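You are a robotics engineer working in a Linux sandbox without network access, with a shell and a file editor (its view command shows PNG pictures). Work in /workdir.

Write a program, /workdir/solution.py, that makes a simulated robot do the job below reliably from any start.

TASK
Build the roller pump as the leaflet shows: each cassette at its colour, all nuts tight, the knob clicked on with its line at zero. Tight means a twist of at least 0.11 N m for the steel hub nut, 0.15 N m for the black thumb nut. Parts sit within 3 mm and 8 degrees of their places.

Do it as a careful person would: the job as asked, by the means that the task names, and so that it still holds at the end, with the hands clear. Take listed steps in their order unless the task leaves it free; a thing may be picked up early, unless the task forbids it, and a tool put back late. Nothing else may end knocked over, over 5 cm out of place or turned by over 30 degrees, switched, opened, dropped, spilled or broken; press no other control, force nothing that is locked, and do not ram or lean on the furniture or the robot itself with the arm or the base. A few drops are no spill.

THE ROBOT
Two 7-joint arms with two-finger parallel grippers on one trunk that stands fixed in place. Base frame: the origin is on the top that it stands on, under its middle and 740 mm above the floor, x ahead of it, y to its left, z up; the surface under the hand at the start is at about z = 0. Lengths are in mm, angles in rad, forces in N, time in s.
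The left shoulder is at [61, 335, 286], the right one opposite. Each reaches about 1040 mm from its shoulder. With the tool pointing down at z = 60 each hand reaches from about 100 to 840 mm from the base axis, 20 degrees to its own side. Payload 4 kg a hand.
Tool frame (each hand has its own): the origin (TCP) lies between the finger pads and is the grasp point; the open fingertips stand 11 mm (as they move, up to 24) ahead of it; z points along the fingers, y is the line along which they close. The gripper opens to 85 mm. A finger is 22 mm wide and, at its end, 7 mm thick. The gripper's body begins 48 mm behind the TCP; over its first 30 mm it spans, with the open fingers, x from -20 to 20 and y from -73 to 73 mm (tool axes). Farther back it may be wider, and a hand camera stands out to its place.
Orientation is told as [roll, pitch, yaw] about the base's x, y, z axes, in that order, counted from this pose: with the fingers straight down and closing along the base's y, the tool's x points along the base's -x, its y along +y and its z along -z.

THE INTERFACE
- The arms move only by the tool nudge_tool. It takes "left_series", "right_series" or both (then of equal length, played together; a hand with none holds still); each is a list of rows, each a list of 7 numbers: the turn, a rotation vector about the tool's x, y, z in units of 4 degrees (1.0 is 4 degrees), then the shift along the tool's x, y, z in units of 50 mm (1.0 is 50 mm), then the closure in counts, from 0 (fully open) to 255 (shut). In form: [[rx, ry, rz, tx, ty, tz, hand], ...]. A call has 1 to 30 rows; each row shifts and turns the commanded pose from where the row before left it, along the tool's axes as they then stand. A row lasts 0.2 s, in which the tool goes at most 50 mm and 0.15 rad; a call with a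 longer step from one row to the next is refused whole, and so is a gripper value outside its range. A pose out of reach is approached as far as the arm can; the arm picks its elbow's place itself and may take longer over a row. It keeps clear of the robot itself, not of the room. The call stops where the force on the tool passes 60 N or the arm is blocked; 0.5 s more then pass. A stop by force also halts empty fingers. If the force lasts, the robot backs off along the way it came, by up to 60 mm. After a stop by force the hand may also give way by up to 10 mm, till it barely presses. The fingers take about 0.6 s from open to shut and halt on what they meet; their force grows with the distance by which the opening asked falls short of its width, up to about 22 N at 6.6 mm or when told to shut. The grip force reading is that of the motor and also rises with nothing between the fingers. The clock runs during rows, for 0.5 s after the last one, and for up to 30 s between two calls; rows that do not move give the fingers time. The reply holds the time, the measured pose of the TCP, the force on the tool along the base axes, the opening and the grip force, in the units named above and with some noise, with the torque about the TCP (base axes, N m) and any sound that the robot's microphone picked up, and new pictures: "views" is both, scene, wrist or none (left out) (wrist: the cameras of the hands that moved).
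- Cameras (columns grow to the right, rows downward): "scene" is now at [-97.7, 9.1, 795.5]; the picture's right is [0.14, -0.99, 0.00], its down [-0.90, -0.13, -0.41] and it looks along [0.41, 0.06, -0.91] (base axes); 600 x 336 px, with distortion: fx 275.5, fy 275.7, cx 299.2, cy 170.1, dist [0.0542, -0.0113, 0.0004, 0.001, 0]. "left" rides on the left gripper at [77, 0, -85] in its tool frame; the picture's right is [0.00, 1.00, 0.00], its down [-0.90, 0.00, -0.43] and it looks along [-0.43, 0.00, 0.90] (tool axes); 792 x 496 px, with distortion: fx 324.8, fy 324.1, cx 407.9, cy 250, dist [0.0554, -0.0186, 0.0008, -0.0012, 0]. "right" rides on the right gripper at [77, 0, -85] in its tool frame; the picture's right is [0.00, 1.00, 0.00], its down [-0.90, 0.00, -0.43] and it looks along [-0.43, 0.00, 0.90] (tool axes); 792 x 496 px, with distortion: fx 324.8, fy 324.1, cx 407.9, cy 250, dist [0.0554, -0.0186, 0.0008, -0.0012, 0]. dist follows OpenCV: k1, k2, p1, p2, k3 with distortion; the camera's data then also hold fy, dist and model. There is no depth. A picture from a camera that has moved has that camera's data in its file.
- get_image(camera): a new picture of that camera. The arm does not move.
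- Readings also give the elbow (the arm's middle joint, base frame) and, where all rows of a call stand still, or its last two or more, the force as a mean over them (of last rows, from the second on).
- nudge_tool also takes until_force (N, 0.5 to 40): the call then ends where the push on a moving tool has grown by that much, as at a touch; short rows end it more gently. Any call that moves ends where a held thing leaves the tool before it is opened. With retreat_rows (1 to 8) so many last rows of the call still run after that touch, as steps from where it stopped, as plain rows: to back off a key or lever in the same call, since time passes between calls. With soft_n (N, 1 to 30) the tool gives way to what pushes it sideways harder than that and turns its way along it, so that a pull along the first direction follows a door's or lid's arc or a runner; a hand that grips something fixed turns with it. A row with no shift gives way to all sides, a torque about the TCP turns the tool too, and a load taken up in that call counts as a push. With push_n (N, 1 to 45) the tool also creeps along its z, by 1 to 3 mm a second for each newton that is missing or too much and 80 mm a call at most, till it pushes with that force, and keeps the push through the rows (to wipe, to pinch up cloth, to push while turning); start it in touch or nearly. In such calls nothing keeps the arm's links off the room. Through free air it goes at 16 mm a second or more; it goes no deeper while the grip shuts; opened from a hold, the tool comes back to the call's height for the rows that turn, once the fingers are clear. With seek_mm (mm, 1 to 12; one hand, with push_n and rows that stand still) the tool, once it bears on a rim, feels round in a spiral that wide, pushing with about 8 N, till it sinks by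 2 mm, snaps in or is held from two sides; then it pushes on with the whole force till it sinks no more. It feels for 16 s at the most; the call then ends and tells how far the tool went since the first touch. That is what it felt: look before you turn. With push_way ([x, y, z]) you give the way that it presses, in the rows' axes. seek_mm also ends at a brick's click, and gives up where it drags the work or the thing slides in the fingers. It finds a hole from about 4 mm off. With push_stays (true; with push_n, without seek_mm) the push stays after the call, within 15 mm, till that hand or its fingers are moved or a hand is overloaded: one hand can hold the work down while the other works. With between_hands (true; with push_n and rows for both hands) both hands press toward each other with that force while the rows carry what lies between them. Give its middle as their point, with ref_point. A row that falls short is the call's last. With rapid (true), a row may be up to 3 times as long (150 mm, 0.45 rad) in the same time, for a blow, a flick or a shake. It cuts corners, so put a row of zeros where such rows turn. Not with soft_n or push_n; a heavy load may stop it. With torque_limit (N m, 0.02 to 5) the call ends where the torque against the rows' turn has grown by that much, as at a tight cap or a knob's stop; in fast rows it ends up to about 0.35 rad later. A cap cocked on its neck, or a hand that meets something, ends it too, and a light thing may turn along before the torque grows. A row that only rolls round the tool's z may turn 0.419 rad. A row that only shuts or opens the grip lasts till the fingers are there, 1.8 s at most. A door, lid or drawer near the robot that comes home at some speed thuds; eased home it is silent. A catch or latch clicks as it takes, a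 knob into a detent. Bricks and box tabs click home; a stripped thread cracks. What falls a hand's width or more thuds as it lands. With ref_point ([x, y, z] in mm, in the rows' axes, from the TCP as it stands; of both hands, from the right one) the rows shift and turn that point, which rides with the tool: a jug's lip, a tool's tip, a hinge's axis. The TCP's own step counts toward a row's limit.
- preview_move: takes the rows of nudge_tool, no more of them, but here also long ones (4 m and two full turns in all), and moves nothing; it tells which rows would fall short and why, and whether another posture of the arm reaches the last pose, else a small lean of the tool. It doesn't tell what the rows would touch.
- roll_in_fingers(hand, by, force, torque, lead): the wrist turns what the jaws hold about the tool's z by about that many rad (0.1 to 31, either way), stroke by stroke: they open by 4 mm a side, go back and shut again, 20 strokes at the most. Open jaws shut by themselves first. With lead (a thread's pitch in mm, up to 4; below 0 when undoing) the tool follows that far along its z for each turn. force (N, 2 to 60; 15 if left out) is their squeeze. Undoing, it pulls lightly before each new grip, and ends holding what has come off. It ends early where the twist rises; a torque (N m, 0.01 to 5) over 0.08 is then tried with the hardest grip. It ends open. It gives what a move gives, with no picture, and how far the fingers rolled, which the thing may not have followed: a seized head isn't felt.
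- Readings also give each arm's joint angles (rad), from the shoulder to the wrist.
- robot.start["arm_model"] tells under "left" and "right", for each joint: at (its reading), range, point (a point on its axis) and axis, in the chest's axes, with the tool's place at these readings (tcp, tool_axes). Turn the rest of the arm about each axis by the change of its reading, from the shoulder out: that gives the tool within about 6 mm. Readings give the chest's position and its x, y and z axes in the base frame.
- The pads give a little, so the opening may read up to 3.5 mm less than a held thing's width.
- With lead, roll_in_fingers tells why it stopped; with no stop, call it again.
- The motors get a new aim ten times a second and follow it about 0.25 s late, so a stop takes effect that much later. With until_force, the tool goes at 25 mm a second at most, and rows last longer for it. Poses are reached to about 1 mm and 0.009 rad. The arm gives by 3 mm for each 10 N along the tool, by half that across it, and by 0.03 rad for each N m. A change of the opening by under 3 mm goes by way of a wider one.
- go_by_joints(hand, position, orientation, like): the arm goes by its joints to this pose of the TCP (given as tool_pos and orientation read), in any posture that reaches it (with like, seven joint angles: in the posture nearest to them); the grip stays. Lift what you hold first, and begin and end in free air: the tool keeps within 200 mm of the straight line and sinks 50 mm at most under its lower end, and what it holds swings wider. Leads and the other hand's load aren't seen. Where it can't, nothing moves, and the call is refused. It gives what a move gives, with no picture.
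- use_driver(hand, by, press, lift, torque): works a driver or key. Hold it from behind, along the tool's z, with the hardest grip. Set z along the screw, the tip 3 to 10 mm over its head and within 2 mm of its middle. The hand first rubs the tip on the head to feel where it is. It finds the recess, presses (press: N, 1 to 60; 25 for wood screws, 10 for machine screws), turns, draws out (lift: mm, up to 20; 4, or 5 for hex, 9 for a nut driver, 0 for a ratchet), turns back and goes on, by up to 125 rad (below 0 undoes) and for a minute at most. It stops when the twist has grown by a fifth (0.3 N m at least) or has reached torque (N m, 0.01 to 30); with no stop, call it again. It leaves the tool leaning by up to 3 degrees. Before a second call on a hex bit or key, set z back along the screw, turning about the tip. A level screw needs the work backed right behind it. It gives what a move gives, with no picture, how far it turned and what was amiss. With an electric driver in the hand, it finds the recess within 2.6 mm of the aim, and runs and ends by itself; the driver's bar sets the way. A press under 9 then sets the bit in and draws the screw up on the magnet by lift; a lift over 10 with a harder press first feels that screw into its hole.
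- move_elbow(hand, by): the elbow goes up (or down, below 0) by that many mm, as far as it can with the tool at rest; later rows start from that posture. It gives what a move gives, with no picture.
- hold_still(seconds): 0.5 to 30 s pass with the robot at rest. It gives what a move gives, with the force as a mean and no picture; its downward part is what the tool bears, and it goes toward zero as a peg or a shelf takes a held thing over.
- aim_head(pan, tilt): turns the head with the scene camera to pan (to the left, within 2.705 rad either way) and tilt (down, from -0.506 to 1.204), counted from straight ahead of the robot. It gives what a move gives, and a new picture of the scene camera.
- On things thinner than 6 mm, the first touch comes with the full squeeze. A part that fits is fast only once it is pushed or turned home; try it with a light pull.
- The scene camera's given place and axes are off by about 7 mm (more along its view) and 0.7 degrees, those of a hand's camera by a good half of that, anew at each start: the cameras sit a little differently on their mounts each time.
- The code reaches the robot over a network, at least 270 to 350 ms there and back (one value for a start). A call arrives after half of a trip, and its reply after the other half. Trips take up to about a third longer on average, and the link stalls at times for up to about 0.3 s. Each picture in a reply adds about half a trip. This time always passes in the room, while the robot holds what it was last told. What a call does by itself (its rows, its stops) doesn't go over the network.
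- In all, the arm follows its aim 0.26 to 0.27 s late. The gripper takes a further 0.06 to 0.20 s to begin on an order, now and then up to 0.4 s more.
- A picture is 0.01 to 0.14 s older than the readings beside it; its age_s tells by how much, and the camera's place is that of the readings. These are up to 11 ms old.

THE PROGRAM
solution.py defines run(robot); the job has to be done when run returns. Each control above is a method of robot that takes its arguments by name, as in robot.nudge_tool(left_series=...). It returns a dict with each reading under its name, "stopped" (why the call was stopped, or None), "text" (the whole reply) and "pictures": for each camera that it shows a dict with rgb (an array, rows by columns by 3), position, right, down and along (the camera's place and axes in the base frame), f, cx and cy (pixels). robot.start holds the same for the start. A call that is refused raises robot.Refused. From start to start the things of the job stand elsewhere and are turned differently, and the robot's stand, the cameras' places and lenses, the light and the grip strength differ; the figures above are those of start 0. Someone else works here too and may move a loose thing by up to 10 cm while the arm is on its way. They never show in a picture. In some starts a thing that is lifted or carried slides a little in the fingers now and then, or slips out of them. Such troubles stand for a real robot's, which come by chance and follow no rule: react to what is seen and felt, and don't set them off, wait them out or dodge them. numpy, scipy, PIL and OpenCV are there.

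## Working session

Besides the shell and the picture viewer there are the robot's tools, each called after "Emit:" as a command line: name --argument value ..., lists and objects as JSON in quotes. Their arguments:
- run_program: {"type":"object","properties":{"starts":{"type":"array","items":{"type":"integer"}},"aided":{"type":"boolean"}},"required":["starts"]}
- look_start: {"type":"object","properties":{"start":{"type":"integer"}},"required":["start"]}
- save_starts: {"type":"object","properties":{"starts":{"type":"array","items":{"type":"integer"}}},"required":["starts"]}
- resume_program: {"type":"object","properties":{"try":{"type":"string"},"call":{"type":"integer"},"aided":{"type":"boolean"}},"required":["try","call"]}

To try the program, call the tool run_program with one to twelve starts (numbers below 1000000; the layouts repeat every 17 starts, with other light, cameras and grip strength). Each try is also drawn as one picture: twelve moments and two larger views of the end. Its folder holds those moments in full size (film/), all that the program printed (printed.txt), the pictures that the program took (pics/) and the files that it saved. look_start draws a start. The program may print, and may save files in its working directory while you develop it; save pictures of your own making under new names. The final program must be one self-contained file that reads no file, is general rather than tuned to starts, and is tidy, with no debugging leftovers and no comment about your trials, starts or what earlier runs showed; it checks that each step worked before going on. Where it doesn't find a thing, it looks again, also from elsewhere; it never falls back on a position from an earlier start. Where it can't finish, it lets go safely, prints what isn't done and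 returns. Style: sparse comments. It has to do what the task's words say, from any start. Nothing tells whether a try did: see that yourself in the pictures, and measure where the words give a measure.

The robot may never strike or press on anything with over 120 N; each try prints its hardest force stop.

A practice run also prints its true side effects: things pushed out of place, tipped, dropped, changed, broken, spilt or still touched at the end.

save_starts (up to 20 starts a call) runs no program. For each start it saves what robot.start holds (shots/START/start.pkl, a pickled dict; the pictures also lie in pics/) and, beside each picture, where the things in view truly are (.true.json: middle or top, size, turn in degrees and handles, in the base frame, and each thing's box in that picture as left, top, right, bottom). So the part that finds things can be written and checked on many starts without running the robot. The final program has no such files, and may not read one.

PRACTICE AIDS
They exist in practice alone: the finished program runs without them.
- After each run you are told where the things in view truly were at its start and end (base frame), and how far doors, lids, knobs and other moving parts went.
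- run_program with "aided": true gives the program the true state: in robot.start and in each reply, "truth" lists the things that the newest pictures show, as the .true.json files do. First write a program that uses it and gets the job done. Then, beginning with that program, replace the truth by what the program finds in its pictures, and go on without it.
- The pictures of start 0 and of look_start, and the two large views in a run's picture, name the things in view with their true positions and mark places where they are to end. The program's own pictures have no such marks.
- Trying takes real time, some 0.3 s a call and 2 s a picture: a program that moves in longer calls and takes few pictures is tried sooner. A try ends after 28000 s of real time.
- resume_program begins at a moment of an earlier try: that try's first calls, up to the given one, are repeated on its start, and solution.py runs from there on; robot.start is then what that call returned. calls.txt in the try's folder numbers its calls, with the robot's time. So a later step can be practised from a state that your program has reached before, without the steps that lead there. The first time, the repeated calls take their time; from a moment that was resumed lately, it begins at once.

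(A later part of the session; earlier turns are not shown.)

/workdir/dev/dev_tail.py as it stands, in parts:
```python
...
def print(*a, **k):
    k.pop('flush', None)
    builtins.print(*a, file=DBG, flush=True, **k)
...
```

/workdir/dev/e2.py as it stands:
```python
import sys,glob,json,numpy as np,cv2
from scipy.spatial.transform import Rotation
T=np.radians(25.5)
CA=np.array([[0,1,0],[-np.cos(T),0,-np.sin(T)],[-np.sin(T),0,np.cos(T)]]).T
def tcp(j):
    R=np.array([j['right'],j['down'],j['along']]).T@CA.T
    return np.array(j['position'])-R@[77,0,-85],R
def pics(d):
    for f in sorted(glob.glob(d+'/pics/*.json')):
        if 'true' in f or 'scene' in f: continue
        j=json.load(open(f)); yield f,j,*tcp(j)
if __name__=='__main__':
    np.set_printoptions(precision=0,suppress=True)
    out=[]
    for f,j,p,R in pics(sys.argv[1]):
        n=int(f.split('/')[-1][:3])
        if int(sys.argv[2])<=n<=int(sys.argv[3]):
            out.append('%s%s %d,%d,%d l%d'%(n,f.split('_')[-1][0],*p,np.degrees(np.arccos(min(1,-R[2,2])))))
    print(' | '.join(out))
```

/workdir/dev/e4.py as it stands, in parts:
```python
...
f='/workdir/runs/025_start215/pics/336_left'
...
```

Emit:
run_program --starts '[248,249,250,251,252,253,254,255,256,257]'

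```text
start 248: the program ran to its end; ended at 1302 s after 455 calls; force stops 0; side effects: none; picture: runs/039_start248/film.png
truly, at the start (base frame, mm): pump rotor middle [376.0, 248.0, 16.0], turned 108.0 degrees; pump roller middle [272.0, -78.0, 9.0], turned 99.0 degrees; pump roller middle [301.0, 24.0, 9.0], turned 179.0 degrees; rotor plate middle [150.0, 14.0, 7.0], turned -164.0 degrees; blue hose cassette middle [127.0, -217.0, 18.0], turned 63.0 degrees; orange hose cassette middle [179.0, -370.0, 18.0], turned -42.0 degrees; pump guard middle [293.0, -393.0, 16.0], turned -72.0 degrees; steel hub nut middle [366.0, -41.0, 7.0], turned 76.0 degrees; black thumb nut middle [224.0, -561.0, 7.0], turned -77.0 degrees; black thumb nut middle [410.0, -581.0, 7.0], turned 5.0 degrees; speed knob middle [568.0, 133.0, 9.0], turned 69.0 degrees; leaflet middle [593.0, -167.0, 133.0], turned -98.0 degrees; pump drive middle [323.0, -200.0, 54.0], turned -90.0 degrees; guard rest middle [293.0, -393.0, 7.0], turned -72.0 degrees
truly, at the end (base frame, mm): pump rotor middle [340.0, -200.0, 77.0], turned 4.0 degrees; pump roller middle [361.0, -199.0, 79.0], turned 8.0 degrees; pump roller middle [320.0, -202.0, 79.0], turned 48.0 degrees; rotor plate middle [341.0, -200.0, 96.0], turned 94.0 degrees; blue hose cassette middle [341.0, -163.0, 78.0], turned 90.0 degrees; orange hose cassette middle [340.0, -237.0, 78.0], turned -90.0 degrees; pump guard middle [340.0, -201.0, 99.0], turned 90.0 degrees; steel hub nut middle [340.0, -200.0, 110.0], turned 168.0 degrees; black thumb nut middle [341.0, -146.0, 109.0], turned 92.0 degrees; black thumb nut middle [340.0, -254.0, 109.0], turned 148.0 degrees; speed knob middle [274.0,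 -248.0, 70.0], turned -91.0 degrees; leaflet middle [593.0, -167.0, 133.0], turned -98.0 degrees; pump drive middle [323.0, -200.0, 54.0], turned -90.0 degrees
Trying again: the roller is not where it was
Trying again: no free way for the left hand
The pump is built.

start 249: the program ran to its end; ended at 1218 s after 385 calls; force stops 0; side effects: none; picture: runs/039_start249/film.png
truly, at the start (base frame, mm): pump rotor middle [198.0, 301.0, 16.0], turned 92.0 degrees; pump roller middle [117.0, 66.0, 9.0], turned -86.0 degrees; pump roller middle [321.0, 228.0, 9.0], turned 176.0 degrees; pump roller middle [247.0, 182.0, 9.0], turned -123.0 degrees; pump roller middle [370.0, 273.0, 9.0], turned -154.0 degrees; rotor plate middle [369.0, 118.0, 7.0], turned -3.0 degrees; blue hose cassette middle [161.0, -93.0, 18.0], turned 89.0 degrees; orange hose cassette middle [198.0, -397.0, 18.0], turned 169.0 degrees; pump guard middle [309.0, -236.0, 16.0], turned -62.0 degrees; steel hub nut middle [428.0, 202.0, 7.0], turned -173.0 degrees; black thumb nut middle [191.0, -284.0, 7.0], turned 117.0 degrees; black thumb nut middle [361.0, -345.0, 7.0], turned -83.0 degrees; speed knob middle [475.0, 267.0, 9.0], turned 160.0 degrees; pump drive middle [323.0, -50.0, 54.0], turned -90.0 degrees; leaflet middle [560.0, -71.0, 133.0], turned -78.0 degrees; guard rest middle [309.0, -236.0, 7.0], turned -62.0 degrees
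truly, at the end (base frame, mm): pump rotor middle [340.0, -51.0, 77.0], turned 2.0 degrees; pump roller middle [361.0, -50.0, 79.0], turned 11.0 degrees; pump roller middle [320.0, -52.0, 79.0], turned 164.0 degrees; rotor plate middle [341.0, -51.0, 96.0], turned -87.0 degrees; blue hose cassette middle [340.0, -14.0, 78.0], turned 90.0 degrees; orange hose cassette middle [340.0, -88.0, 78.0], turned -90.0 degrees; pump guard middle [340.0, -51.0, 99.0], turned 90.0 degrees; steel hub nut middle [340.0, -51.0, 110.0], turned -137.0 degrees; black thumb nut middle [340.0, -105.0, 109.0], turned -131.0 degrees; black thumb nut middle [341.0, 3.0, 109.0], turned 54.0 degrees; speed knob middle [274.0, -99.0, 70.0], turned -90.0 degrees; leaflet middle [560.0, -71.0, 133.0], turned -78.0 degrees
The pump is built.

start 250: the program ran to its end; ended at 1200 s after 376 calls; force stops 0; side effects: none; picture: runs/039_start250/film.png
truly, at the start (base frame, mm): pump rotor middle [526.0, 220.0, 16.0], turned -154.0 degrees; pump roller middle [336.0, 87.0, 9.0], turned -130.0 degrees; pump roller middle [320.0, 256.0, 9.0], turned -1.0 degrees; pump roller middle [299.0, 84.0, 9.0], turned -117.0 degrees; pump roller middle [306.0, 135.0, 9.0], turned -123.0 degrees; rotor plate middle [85.0, 173.0, 7.0], turned 60.0 degrees; blue hose cassette middle [171.0, -311.0, 18.0], turned -84.0 degrees; orange hose cassette middle [189.0, -477.0, 18.0], turned -22.0 degrees; pump guard middle [336.0, -284.0, 16.0], turned -70.0 degrees; steel hub nut middle [422.0, 100.0, 7.0], turned 1.0 degrees; black thumb nut middle [385.0, -414.0, 7.0], turned -98.0 degrees; black thumb nut middle [368.0, -473.0, 7.0], turned -156.0 degrees; speed knob middle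 [289.0, 303.0, 9.0], turned -174.0 degrees; leaflet middle [602.0, -78.0, 133.0], turned -100.0 degrees; pump drive middle [323.0, -100.0, 54.0], turned -90.0 degrees; guard rest middle [336.0, -284.0, 7.0], turned -70.0 degrees
truly, at the end (base frame, mm): pump rotor middle [340.0, -101.0, 77.0], turned 180.0 degrees; pump roller middle [340.0, -122.0, 79.0], turned -175.0 degrees; pump roller middle [361.0, -101.0, 79.0], turned -79.0 degrees; rotor plate middle [340.0, -101.0, 96.0], turned 92.0 degrees; blue hose cassette middle [340.0, -63.0, 78.0], turned 90.0 degrees; orange hose cassette middle [340.0, -138.0, 78.0], turned -90.0 degrees; pump guard middle [340.0, -100.0, 99.0], turned 89.0 degrees; steel hub nut middle [340.0, -100.0, 110.0], turned 83.0 degrees; black thumb nut middle [340.0, -46.0, 109.0], turned 28.0 degrees; black thumb nut middle [340.0, -154.0, 109.0], turned -14.0 degrees; speed knob middle [274.0, -148.0, 70.0], turned -89.0 degrees; leaflet middle [602.0, -78.0, 133.0], turned -100.0 degrees; guard rest middle [336.0, -284.0, 7.0], turned -70.0 degrees
The pump is built.

start 251: the program ran to its end; ended at 1427 s after 489 calls; force stops 0; side effects: none; picture: runs/039_start251/film.png
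truly, at the start (base frame, mm): pump rotor middle [274.0, 153.0, 16.0], turned 178.0 degrees; pump roller middle [150.0, 239.0, 9.0], turned -166.0 degrees; pump roller middle [244.0, 239.0, 9.0], turned -41.0 degrees; pump roller middle [197.0, 169.0, 9.0], turned -127.0 degrees; pump roller middle [129.0, 313.0, 9.0], turned 30.0 degrees; rotor plate middle [68.0, 115.0, 7.0], turned 58.0 degrees; blue hose cassette middle [54.0, -178.0, 18.0], turned 12.0 degrees; orange hose cassette middle [167.0, -215.0, 18.0], turned -98.0 degrees; pump guard middle [301.0, -240.0, 16.0], turned -88.0 degrees; steel hub nut middle [338.0, 250.0, 7.0], turned -112.0 degrees; black thumb nut middle [147.0, -332.0, 7.0], turned -111.0 degrees; black thumb nut middle [235.0, -318.0, 7.0], turned 172.0 degrees; speed knob middle [277.0, 290.0, 9.0], turned -151.0 degrees; leaflet middle [454.0, -39.0, 133.0], turned -92.0 degrees; pump drive middle [223.0, 0.0, 54.0], turned -90.0 degrees
truly, at the end (base frame, mm): pump rotor middle [240.0, 0.0, 77.0], turned -176.0 degrees; pump roller middle [260.0, 1.0, 79.0], turned 158.0 degrees; rotor plate middle [240.0, 0.0, 96.0], turned 4.0 degrees; blue hose cassette middle [240.0, 37.0, 78.0], turned 89.0 degrees; orange hose cassette middle [240.0, -37.0, 78.0], turned -90.0 degrees; pump guard middle [239.0, 0.0, 99.0], turned -91.0 degrees; steel hub nut middle [240.0, 0.0, 110.0], turned -51.0 degrees; black thumb nut middle [240.0, 54.0, 109.0], turned 34.0 degrees; black thumb nut middle [239.0, -54.0, 109.0], turned -32.0 degrees; speed knob middle [173.0, -48.0, 70.0], turned -90.0 degrees; leaflet middle [454.0, -39.0, 133.0], turned -92.0 degrees
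Trying again: the blue cassette is not where it was
No look from there: no free way for the left hand
No look from there: no free way for the left hand
The pump is built.

start 252: the program ran to its end; ended at 1217 s after 375 calls; force stops 0; side effects: none; picture: runs/039_start252/film.png
truly, at the start (base frame, mm): pump rotor middle [126.0, 189.0, 16.0], turned 23.0 degrees; pump roller middle [220.0, 72.0, 9.0], turned 177.0 degrees; pump roller middle [209.0, 230.0, 9.0], turned -70.0 degrees; pump roller middle [366.0, 150.0, 9.0], turned -30.0 degrees; rotor plate middle [370.0, 69.0, 7.0], turned -31.0 degrees; blue hose cassette middle [271.0, -251.0, 18.0], turned 86.0 degrees; orange hose cassette middle [170.0, -387.0, 18.0], turned 99.0 degrees; pump guard middle [375.0, -281.0, 16.0], turned -80.0 degrees; steel hub nut middle [478.0, 202.0, 7.0], turned 129.0 degrees; black thumb nut middle [398.0, -393.0, 7.0], turned -145.0 degrees; black thumb nut middle [470.0, -394.0, 7.0], turned 6.0 degrees; speed knob middle [359.0, 231.0, 9.0], turned 119.0 degrees; leaflet middle [550.0, -140.0, 133.0], turned -89.0 degrees; pump drive middle [323.0, -100.0, 54.0], turned -90.0 degrees; guard rest middle [375.0, -281.0, 7.0], turned -80.0 degrees
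truly, at the end (base frame, mm): pump rotor middle [340.0, -100.0, 77.0], turned 89.0 degrees; pump roller middle [361.0, -101.0, 79.0], turned -124.0 degrees; pump roller middle [319.0, -100.0, 79.0], turned -10.0 degrees; rotor plate middle [341.0, -101.0, 96.0], turned -92.0 degrees; blue hose cassette middle [341.0, -64.0, 78.0], turned 91.0 degrees; orange hose cassette middle [340.0, -137.0, 78.0], turned -90.0 degrees; pump guard middle [340.0, -101.0, 99.0], turned 90.0 degrees; steel hub nut middle [340.0, -101.0, 110.0], turned -169.0 degrees; black thumb nut middle [341.0, -47.0, 109.0], turned 8.0 degrees; black thumb nut middle [340.0, -155.0, 109.0], turned -141.0 degrees; speed knob middle [274.0, -148.0, 70.0], turned -91.0 degrees; leaflet middle [550.0, -140.0, 133.0], turned -89.0 degrees; guard rest middle [375.0, -281.0, 7.0], turned -80.0 degrees
Trying again: the orange cassette is not where it was
The pump is built.

start 253: the program ran to its end; ended at 1252 s after 400 calls; force stops 0; side effects: none; picture: runs/039_start253/film.png
truly, at the start (base frame, mm): pump rotor middle [371.0, 183.0, 16.0], turned 101.0 degrees; pump roller middle [209.0, 143.0, 9.0], turned 34.0 degrees; pump roller middle [214.0, 295.0, 9.0], turned 137.0 degrees; pump roller middle [169.0, 205.0, 9.0], turned -74.0 degrees; pump roller middle [322.0, 410.0, 9.0], turned -27.0 degrees; rotor plate middle [145.0, 129.0, 7.0], turned 81.0 degrees; blue hose cassette middle [107.0, -70.0, 18.0], turned -109.0 degrees; orange hose cassette middle [111.0, -196.0, 18.0], turned 82.0 degrees; pump guard middle [321.0, -191.0, 16.0], turned -101.0 degrees; steel hub nut middle [339.0, 294.0, 7.0], turned -76.0 degrees; black thumb nut middle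 [279.0, -366.0, 7.0], turned -136.0 degrees; black thumb nut middle [386.0, -315.0, 7.0], turned -173.0 degrees; speed knob middle [393.0, 261.0, 9.0], turned 153.0 degrees; leaflet middle [531.0, 6.0, 133.0], turned -89.0 degrees; pump drive middle [273.0, 0.0, 54.0], turned -90.0 degrees; guard rest middle [321.0, -191.0, 7.0], turned -101.0 degrees
truly, at the end (base frame, mm): pump rotor middle [290.0, 0.0, 77.0], turned -177.0 degrees; pump roller middle [311.0, 0.0, 79.0], turned -38.0 degrees; rotor plate middle [290.0, 0.0, 96.0], turned 3.0 degrees; blue hose cassette middle [291.0, 37.0, 78.0], turned 89.0 degrees; orange hose cassette middle [289.0, -37.0, 78.0], turned -90.0 degrees; pump guard middle [290.0, -1.0, 99.0], turned -90.0 degrees; steel hub nut middle [290.0, 0.0, 110.0], turned -26.0 degrees; black thumb nut middle [290.0, -54.0, 109.0], turned 21.0 degrees; black thumb nut middle [290.0, 54.0, 109.0], turned -34.0 degrees; speed knob middle [224.0, -48.0, 70.0], turned -92.0 degrees
The pump is built.

start 254: the program ran to its end; ended at 1222 s after 403 calls; force stops 0; side effects: none; picture: runs/039_start254/film.png
truly, at the start (base frame, mm): pump rotor middle [325.0, 78.0, 16.0], turned -102.0 degrees; pump roller middle [285.0, -35.0, 9.0], turned -96.0 degrees; pump roller middle [251.0, 141.0, 9.0], turned 104.0 degrees; pump roller middle [297.0, -71.0, 9.0], turned 17.0 degrees; pump roller middle [349.0, 194.0, 9.0], turned -98.0 degrees; rotor plate middle [137.0, -115.0, 7.0], turned -119.0 degrees; blue hose cassette middle [240.0, -354.0, 18.0], turned 116.0 degrees; pump guard middle [376.0, -380.0, 16.0], turned -77.0 degrees; steel hub nut middle [361.0, -67.0, 7.0], turned -123.0 degrees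; black thumb nut middle [294.0, -535.0, 7.0], turned 81.0 degrees; black thumb nut middle [377.0, -550.0, 7.0], turned 137.0 degrees; speed knob middle [443.0, 151.0, 9.0], turned 33.0 degrees; pump drive middle [323.0, -200.0, 54.0], turned -90.0 degrees; leaflet middle [556.0, -222.0, 133.0], turned -92.0 degrees; guard rest middle [376.0, -380.0, 7.0], turned -77.0 degrees
truly, at the end (base frame, mm): pump rotor middle [341.0, -201.0, 77.0], turned 177.0 degrees; pump roller middle [319.0, -200.0, 79.0], turned -75.0 degrees; pump roller middle [361.0, -202.0, 79.0], turned 109.0 degrees; rotor plate middle [341.0, -201.0, 96.0], turned -93.0 degrees; blue hose cassette middle [341.0, -163.0, 78.0], turned 89.0 degrees; orange hose cassette middle [341.0, -237.0, 78.0], turned -90.0 degrees; pump guard middle [341.0, -200.0, 99.0], turned 90.0 degrees; steel hub nut middle [341.0, -201.0, 110.0], turned -52.0 degrees; black thumb nut middle [341.0, -147.0, 109.0], turned -122.0 degrees; black thumb nut middle [340.0, -255.0, 109.0], turned -86.0 degrees; speed knob middle [274.0, -248.0, 70.0], turned -91.0 degrees; leaflet middle [556.0, -222.0, 133.0], turned -92.0 degrees; guard rest middle [376.0, -380.0, 7.0], turned -77.0 degrees; pump drive middle [324.0, -201.0, 54.0], turned -90.0 degrees
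Trying again: the hub nut is not where it was
The pump is built.

start 255: the program ran to its end; ended at 1260 s after 421 calls; force stops 0; side effects: none; picture: runs/039_start255/film.png
truly, at the start (base frame, mm): pump rotor middle [334.0, 426.0, 16.0], turned -30.0 degrees; pump roller middle [223.0, 76.0, 9.0], turned -108.0 degrees; pump roller middle [132.0, 201.0, 9.0], turned -133.0 degrees; pump roller middle [329.0, 203.0, 9.0], turned 66.0 degrees; pump roller middle [285.0, 273.0, 9.0], turned -23.0 degrees; rotor plate middle [485.0, 399.0, 7.0], turned 79.0 degrees; blue hose cassette middle [162.0, -47.0, 18.0], turned 67.0 degrees; orange hose cassette middle [81.0, -200.0, 18.0], turned 23.0 degrees; pump guard middle [325.0, -185.0, 16.0], turned -72.0 degrees; steel hub nut middle [390.0, 249.0, 7.0], turned 104.0 degrees; black thumb nut middle [347.0, -297.0, 7.0], turned -173.0 degrees; black thumb nut middle [439.0, -360.0, 7.0], turned -42.0 degrees; speed knob middle [507.0, 288.0, 9.0], turned -46.0 degrees; pump drive middle [323.0, 0.0, 54.0], turned -90.0 degrees; leaflet middle [566.0, -59.0, 133.0], turned -94.0 degrees; guard rest middle [325.0, -185.0, 7.0], turned -72.0 degrees
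truly, at the end (base frame, mm): pump rotor middle [341.0, -1.0, 77.0], turned -179.0 degrees; pump roller middle [361.0, -1.0, 79.0], turned -85.0 degrees; rotor plate middle [340.0, 0.0, 96.0], turned 1.0 degrees; blue hose cassette middle [340.0, 36.0, 78.0], turned 90.0 degrees; orange hose cassette middle [340.0, -38.0, 78.0], turned -90.0 degrees; pump guard middle [341.0, -1.0, 99.0], turned -90.0 degrees; steel hub nut middle [341.0, 0.0, 110.0], turned 173.0 degrees; black thumb nut middle [341.0, 54.0, 109.0], turned -31.0 degrees; black thumb nut middle [340.0, -54.0, 109.0], turned 68.0 degrees; speed knob middle [274.0, -48.0, 70.0], turned -90.0 degrees; leaflet middle [566.0, -59.0, 133.0], turned -94.0 degrees
Trying again: the roller is not where it was
The pump is built.

start 256: the program ran to its end; ended at 1234 s after 389 calls; force stops 0; side effects: none; picture: runs/039_start256/film.png
truly, at the start (base frame, mm): pump rotor middle [153.0, 150.0, 16.0], turned -70.0 degrees; pump roller middle [167.0, 65.0, 9.0], turned 126.0 degrees; pump roller middle [89.0, 234.0, 9.0], turned -67.0 degrees; pump roller middle [339.0, 161.0, 9.0], turned 99.0 degrees; pump roller middle [367.0, 197.0, 9.0], turned -90.0 degrees; rotor plate middle [259.0, 88.0, 7.0], turned 123.0 degrees; blue hose cassette middle [199.0, -208.0, 18.0], turned 160.0 degrees; orange hose cassette middle [-10.0, -206.0, 18.0], turned -35.0 degrees; pump guard middle [301.0, -234.0, 16.0], turned -83.0 degrees; steel hub nut middle [345.0, 73.0, 7.0], turned -25.0 degrees; black thumb nut middle [226.0, -330.0, 7.0], turned 168.0 degrees; black thumb nut middle [384.0, -436.0, 7.0], turned -100.0 degrees; speed knob middle [393.0, 336.0, 9.0], turned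 -11.0 degrees; leaflet middle [535.0, -101.0, 133.0], turned -103.0 degrees; pump drive middle [273.0, -50.0, 54.0], turned -90.0 degrees; guard rest middle [301.0, -234.0, 7.0], turned -83.0 degrees
truly, at the end (base frame, mm): pump rotor middle [289.0, -50.0, 77.0], turned -90.0 degrees; pump roller middle [310.0, -50.0, 79.0], turned -158.0 degrees; rotor plate middle [290.0, -50.0, 96.0], turned -179.0 degrees; blue hose cassette middle [290.0, -13.0, 78.0], turned 89.0 degrees; orange hose cassette middle [290.0, -87.0, 78.0], turned -89.0 degrees; pump guard middle [290.0, -50.0, 99.0], turned -90.0 degrees; steel hub nut middle [290.0, -50.0, 110.0], turned -53.0 degrees; black thumb nut middle [290.0, -104.0, 109.0], turned -112.0 degrees; black thumb nut middle [290.0, 4.0, 109.0], turned 141.0 degrees; speed knob middle [224.0, -98.0, 70.0], turned -90.0 degrees; leaflet middle [535.0, -101.0, 133.0], turned -103.0 degrees
Trying again: the right hand was stopped: stopped in row 13 (right hand): the held thing left the tool; the commanded pose is now the measured one
The pump is built.

start 257: the program ran to its end; ended at 1320 s after 446 calls; force stops 0; side effects: none; picture: runs/039_start257/film.png
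truly, at the start (base frame, mm): pump rotor middle [409.0, 125.0, 16.0], turned 89.0 degrees; pump roller middle [356.0, 9.0, 9.0], turned 78.0 degrees; pump roller middle [340.0, 82.0, 9.0], turned -146.0 degrees; pump roller middle [216.0, 79.0, 9.0], turned -40.0 degrees; pump roller middle [384.0, 47.0, 9.0], turned -45.0 degrees; rotor plate middle [254.0, -351.0, 7.0], turned -171.0 degrees; blue hose cassette middle [159.0, -313.0, 18.0], turned 1.0 degrees; pump guard middle [382.0, -367.0, 16.0], turned -94.0 degrees; steel hub nut middle [376.0, -59.0, 7.0], turned 43.0 degrees; black thumb nut middle [285.0, -464.0, 7.0], turned -19.0 degrees; black thumb nut middle [353.0, -515.0, 7.0], turned -114.0 degrees; speed knob middle [483.0, 127.0, 9.0], turned -88.0 degrees; pump drive middle [323.0, -200.0, 54.0], turned -90.0 degrees; leaflet middle [573.0, -330.0, 133.0], turned -76.0 degrees; guard rest middle [382.0, -367.0, 7.0], turned -94.0 degrees
truly, at the end (base frame, mm): pump rotor middle [340.0, -200.0, 77.0], turned 5.0 degrees; pump roller middle [361.0, -198.0, 79.0], turned -153.0 degrees; rotor plate middle [340.0, -200.0, 96.0], turned -84.0 degrees; blue hose cassette middle [340.0, -164.0, 78.0], turned 90.0 degrees; orange hose cassette middle [340.0, -238.0, 78.0], turned -90.0 degrees; pump guard middle [340.0, -201.0, 99.0], turned 90.0 degrees; steel hub nut middle [340.0, -200.0, 110.0], turned 127.0 degrees; black thumb nut middle [340.0, -254.0, 109.0], turned 124.0 degrees; black thumb nut middle [340.0, -146.0, 109.0], turned 27.0 degrees; speed knob middle [274.0, -248.0, 70.0], turned -90.0 degrees; leaflet middle [573.0, -330.0, 133.0], turned -76.0 degrees; guard rest middle [382.0, -367.0, 7.0], turned -94.0 degrees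; pump drive middle [323.0, -200.0, 54.0], turned -90.0 degrees
Trying again: the roller is not where it was
Trying again: the plate does not sit well
The pump is built.
```

```bash
cd /workdir/dev; export OMP_NUM_THREADS=1 OPENBLAS_NUM_THREADS=1; python e1.py 039; python e3.py 039; cat e1.py e3.py; for d in ../runs/039_start*; do echo $d; cat $d/printed.txt; done; ls ../runs/039_start248
```

```text
import sys,glob,json,numpy as np,cv2
tiles=[]
for d in sorted(glob.glob('/workdir/runs/%s_start*'%sys.argv[1])):
    f=sorted(glob.glob(d+'/pics/*.png'))[-1]
    im=cv2.imread(f)[0:400,160:660].copy()
    cv2.putText(im,d.split('_')[-1]+' '+f.split('/')[-1],(5,18),0,0.6,(0,255,255),2)
    tiles.append(im)
while len(tiles)%4: tiles.append(0*tiles[0])
cv2.imwrite('/tmp/ends_%s.png'%sys.argv[1],np.vstack([np.hstack(tiles[i:i+4]) for i in range(0,len(tiles),4)]))
from e2 import *
tiles=[]
for d in sorted(glob.glob('/workdir/runs/%s_start*'%sys.argv[1])):
    if sys.argv[2:] and d[-3:] not in sys.argv[2:]: continue
    best=None
    for f,j,p,R in pics(d):
        if 186.5<p[2]<192 and R[2,2]<-0.999: best=f
        if best and 204<p[2]<210 and R[2,2]<-0.999: break
    im=cv2.resize(cv2.imread(best[:-4]+'png')[120:330,305:515],(240,240))
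    cv2.putText(im,d.split('_')[-1]+' '+best.split('/')[-1][:3],(5,18),0,0.6,(0,255,255),2)
    tiles.append(im)
while len(tiles)%6: tiles.append(0*tiles[0])
cv2.imwrite('/tmp/rollers_%s.png'%sys.argv[1],np.vstack([np.hstack(tiles[i:i+6]) for i in range(0,len(tiles),6)]))
../runs/039_start248
Trying again: the roller is not where it was
Trying again: no free way for the left hand
The pump is built.
../runs/039_start249
The pump is built.
../runs/039_start250
The pump is built.
../runs/039_start251
Trying again: the blue cassette is not where it was
No look from there: no free way for the left hand
No look from there: no free way for the left hand
The pump is built.
../runs/039_start252
Trying again: the orange cassette is not where it was
The pump is built.
../runs/039_start253
The pump is built.
../runs/039_start254
Trying again: the hub nut is not where it was
The pump is built.
../runs/039_start255
Trying again: the roller is not where it was
The pump is built.
../runs/039_start256
Trying again: the right hand was stopped: stopped in row 13 (right hand): the held thing left the tool; the commanded pose is now the measured one
The pump is built.
../runs/039_start257
Trying again: the roller is not where it was
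Trying again: the plate does not sit well
The pump is built.
calls.txt
film
film.png
pics
printed.txt
solution.py
```

View /tmp/ends_039.png

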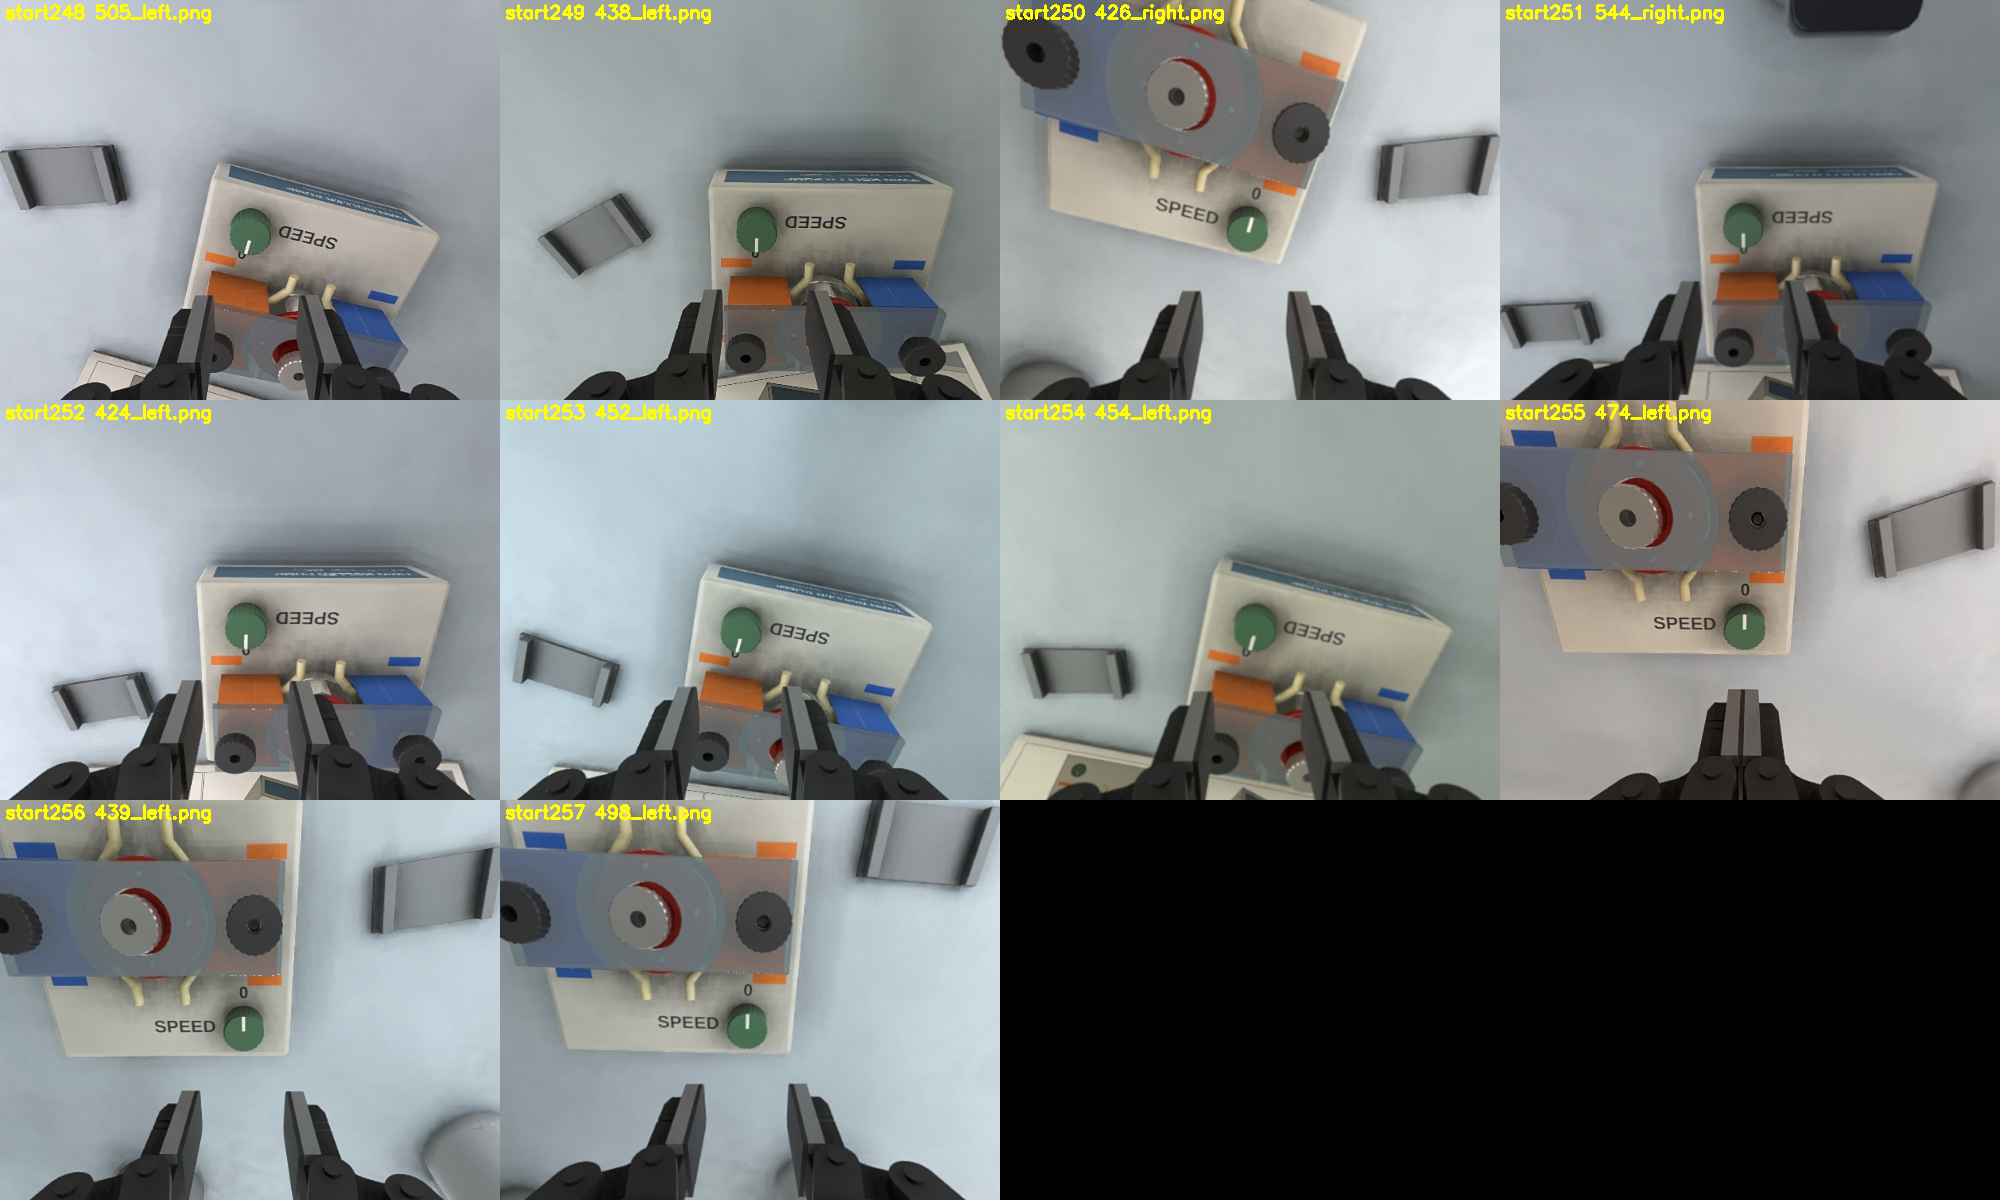

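View /tmp/rollers_039.png

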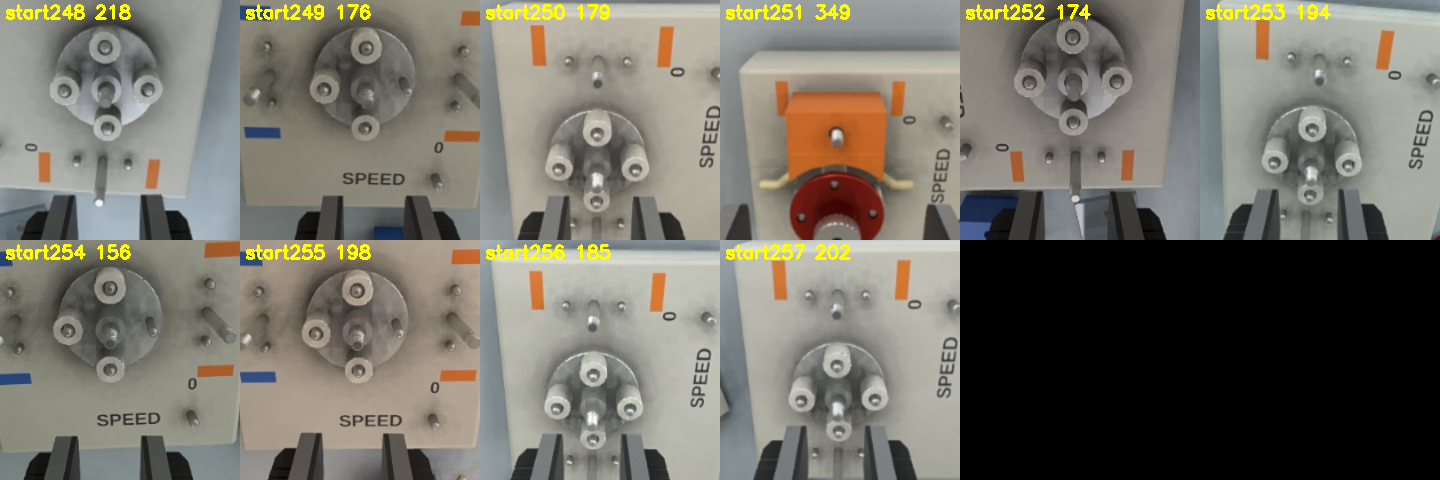

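```bash
cd /workdir/dev; export OMP_NUM_THREADS=1 OPENBLAS_NUM_THREADS=1; cat e2.py; cat e4.py
python - <<'E'
from e2 import *
for s,lo,hi in [(249,170,215),(254,150,195),(255,192,235),(251,150,260)]:
    print(s,[(int(f.split('/')[-1][:3]),np.round(p).astype(int).tolist()) for f,j,p,R in pics('/workdir/runs/039_start%d'%s) if lo<=int(f.split('/')[-1][:3])<=hi])
E
grep -n -i "left the tool\|thud" ../runs/039_start*/calls.txt | head; head -5 ../runs/039_start256/calls.txt
```

```text
import sys,glob,json,numpy as np,cv2
from scipy.spatial.transform import Rotation
T=np.radians(25.5)
CA=np.array([[0,1,0],[-np.cos(T),0,-np.sin(T)],[-np.sin(T),0,np.cos(T)]]).T
def tcp(j):
    R=np.array([j['right'],j['down'],j['along']]).T@CA.T
    return np.array(j['position'])-R@[77,0,-85],R
def pics(d):
    for f in sorted(glob.glob(d+'/pics/*.json')):
        if 'true' in f or 'scene' in f: continue
        j=json.load(open(f)); yield f,j,*tcp(j)
if __name__=='__main__':
    np.set_printoptions(precision=0,suppress=True)
    out=[]
    for f,j,p,R in pics(sys.argv[1]):
        n=int(f.split('/')[-1][:3])
        if int(sys.argv[2])<=n<=int(sys.argv[3]):
            out.append('%s%s %d,%d,%d l%d'%(n,f.split('_')[-1][0],*p,np.degrees(np.arccos(min(1,-R[2,2])))))
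    print(' | '.join(out))
from e2 import *
f='/workdir/runs/025_start215/pics/336_left'
j=json.load(open(f+'.json')); im=cv2.imread(f+'.png')
K=np.array([[j['f'],0,j['cx']],[0,j['fy'],j['cy']],[0,0,1]]); R=np.array([j['right'],j['down'],j['along']]).T; E=np.array(j['position'])
a=np.radians(12); L=np.array([[np.cos(a),-np.sin(a),0],[np.sin(a),np.cos(a),0],[0,0,1]]); O=np.array([560,-71,0])+L@[-98,0,0]
def on(u,v,z):
    q=cv2.undistortPoints(np.array([[[u,v]]],float),K,np.array(j['dist'],float))[0,0]; r=R@[*q,1]
    return (E+r*(z-E[2])/r[2]-O)@L
np.set_printoptions(precision=1,suppress=True)
for n,u,v,z in [('nut',410,226,14),('rear corner',364,193,3),('front corner',659,275,3),('prop rear',416,94,3),('prop front',660,160,3)]: print(n,on(u,v,z))
print('eye',(E-O)@L)
cv2.imwrite('/tmp/l215.png',cv2.resize(im[0:320,330:792],None,fx=2.4,fy=2.4,interpolation=cv2.INTER_CUBIC))
249 [(170, [319, -49, 125]), (176, [317, -50, 188]), (180, [118, 68, 135]), (182, [117, 70, 50]), (187, [117, 68, 29]), (190, [342, -71, 166]), (198, [340, -71, 125]), (203, [341, -70, 186]), (206, [371, 121, 137]), (208, [369, 120, 48]), (212, [370, 119, 31])]
254 [(151, [320, -200, 124]), (156, [318, -200, 189]), (159, [285, -36, 132]), (161, [288, -38, 52]), (165, [286, -36, 28]), (169, [340, -222, 165]), (173, [339, -222, 125]), (178, [340, -220, 186]), (182, [136, -114, 137]), (184, [138, -119, 48]), (188, [138, -115, 31]), (192, [340, -203, 168])]
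255 [(192, [318, -1, 125]), (198, [317, 1, 189]), (201, [270, 348, 128]), (203, [249, 323, 51]), (207, [241, 319, 32]), (212, [357, 329, 56]), (219, [353, 328, 136]), (221, [349, 331, 50]), (226, [350, 327, 30]), (229, [338, -23, 170])]
251 [(150, [292, 158, 56]), (157, [284, 155, 134]), (159, [286, 155, 50]), (164, [288, 155, 30]), (167, [220, -2, 167]), (175, [218, -2, 128]), (180, [217, 0, 189]), (185, [175, 300, 126]), (187, [144, 309, 49]), (191, [135, 312, 31]), (196, [360, 348, 58]), (205, [363, 351, 134]), (207, [358, 350, 50]), (212, [360, 350, 29]), (216, [238, -21, 169]), (223, [241, -22, 125]), (228, [240, -23, 183]), (232, [65, 111, 133]), (234, [70, 113, 47]), (239, [68, 114, 30]), (243, [236, 1, 168]), (246, [240, 0, 141]), (251, [241, -2, 203]), (254, [339, 251, 131]), (257, [336, 247, 48]), (260, [337, 249, 26])]
1 2.7 s move_elbow
2 4.0 s nudge_tool
3 8.7 s nudge_tool
4 15.6 s nudge_tool
5 18.6 s nudge_tool
```

```bash
cd /workdir/dev; python - <<'E'
from e2 import *
tiles=[]
for s,lo in [(249,198),(254,173),(255,229),(251,223)]:
    for f,j,p,R in pics('/workdir/runs/039_start%d'%s):
        n=int(f.split('/')[-1][:3])
        if n>lo and 180<p[2]<192:
            im=cv2.resize(cv2.imread(f[:-4]+'png')[110:330,298:518],(360,360))
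            cv2.putText(im,'%d %d'%(s,n),(5,18),0,0.6,(0,255,255),2); tiles.append(im); break
cv2.imwrite('/tmp/r4.png',np.hstack(tiles))
E
python - <<'E'
import cv2,numpy as np,glob
for s in (256,257):
    print(s,len(glob.glob('/workdir/runs/039_start%d/pics/*.png'%s)))
E
grep -n "roll_in_fingers\|torque=" /workdir/solution.py; grep -n "tight" /workdir/solution.py
```

```text
256 113
257 116
730:    def __init__(self, kind, x, y, z, yaw, entry, torque=None):
739:            [Seat(HUB_NUT, 0, 0, 42.2, 0, POST_TOP - 42.2, torque=0.17)],
742:            [Seat(THUMB_NUT, 0, y, 42, 0, POST_TOP - 42, torque=0.22) for y in (STUD_Y, -STUD_Y)],
2191:            arm.note(self.robot.roll_in_fingers(hand=arm.name, by=2 * TAU, force=15, torque=seat.torque, lead=1.0))
2186:    def tighten(self, arm, seat, rise):
2197:        raise Trouble(f'the {seat.kind.name} does not get tight')
2264:            self.tighten(arm, seat, rise)
2286:    print(f"Not fitted, or not tight: {', '.join(undone)}" if undone else 'The pump is built.')
```

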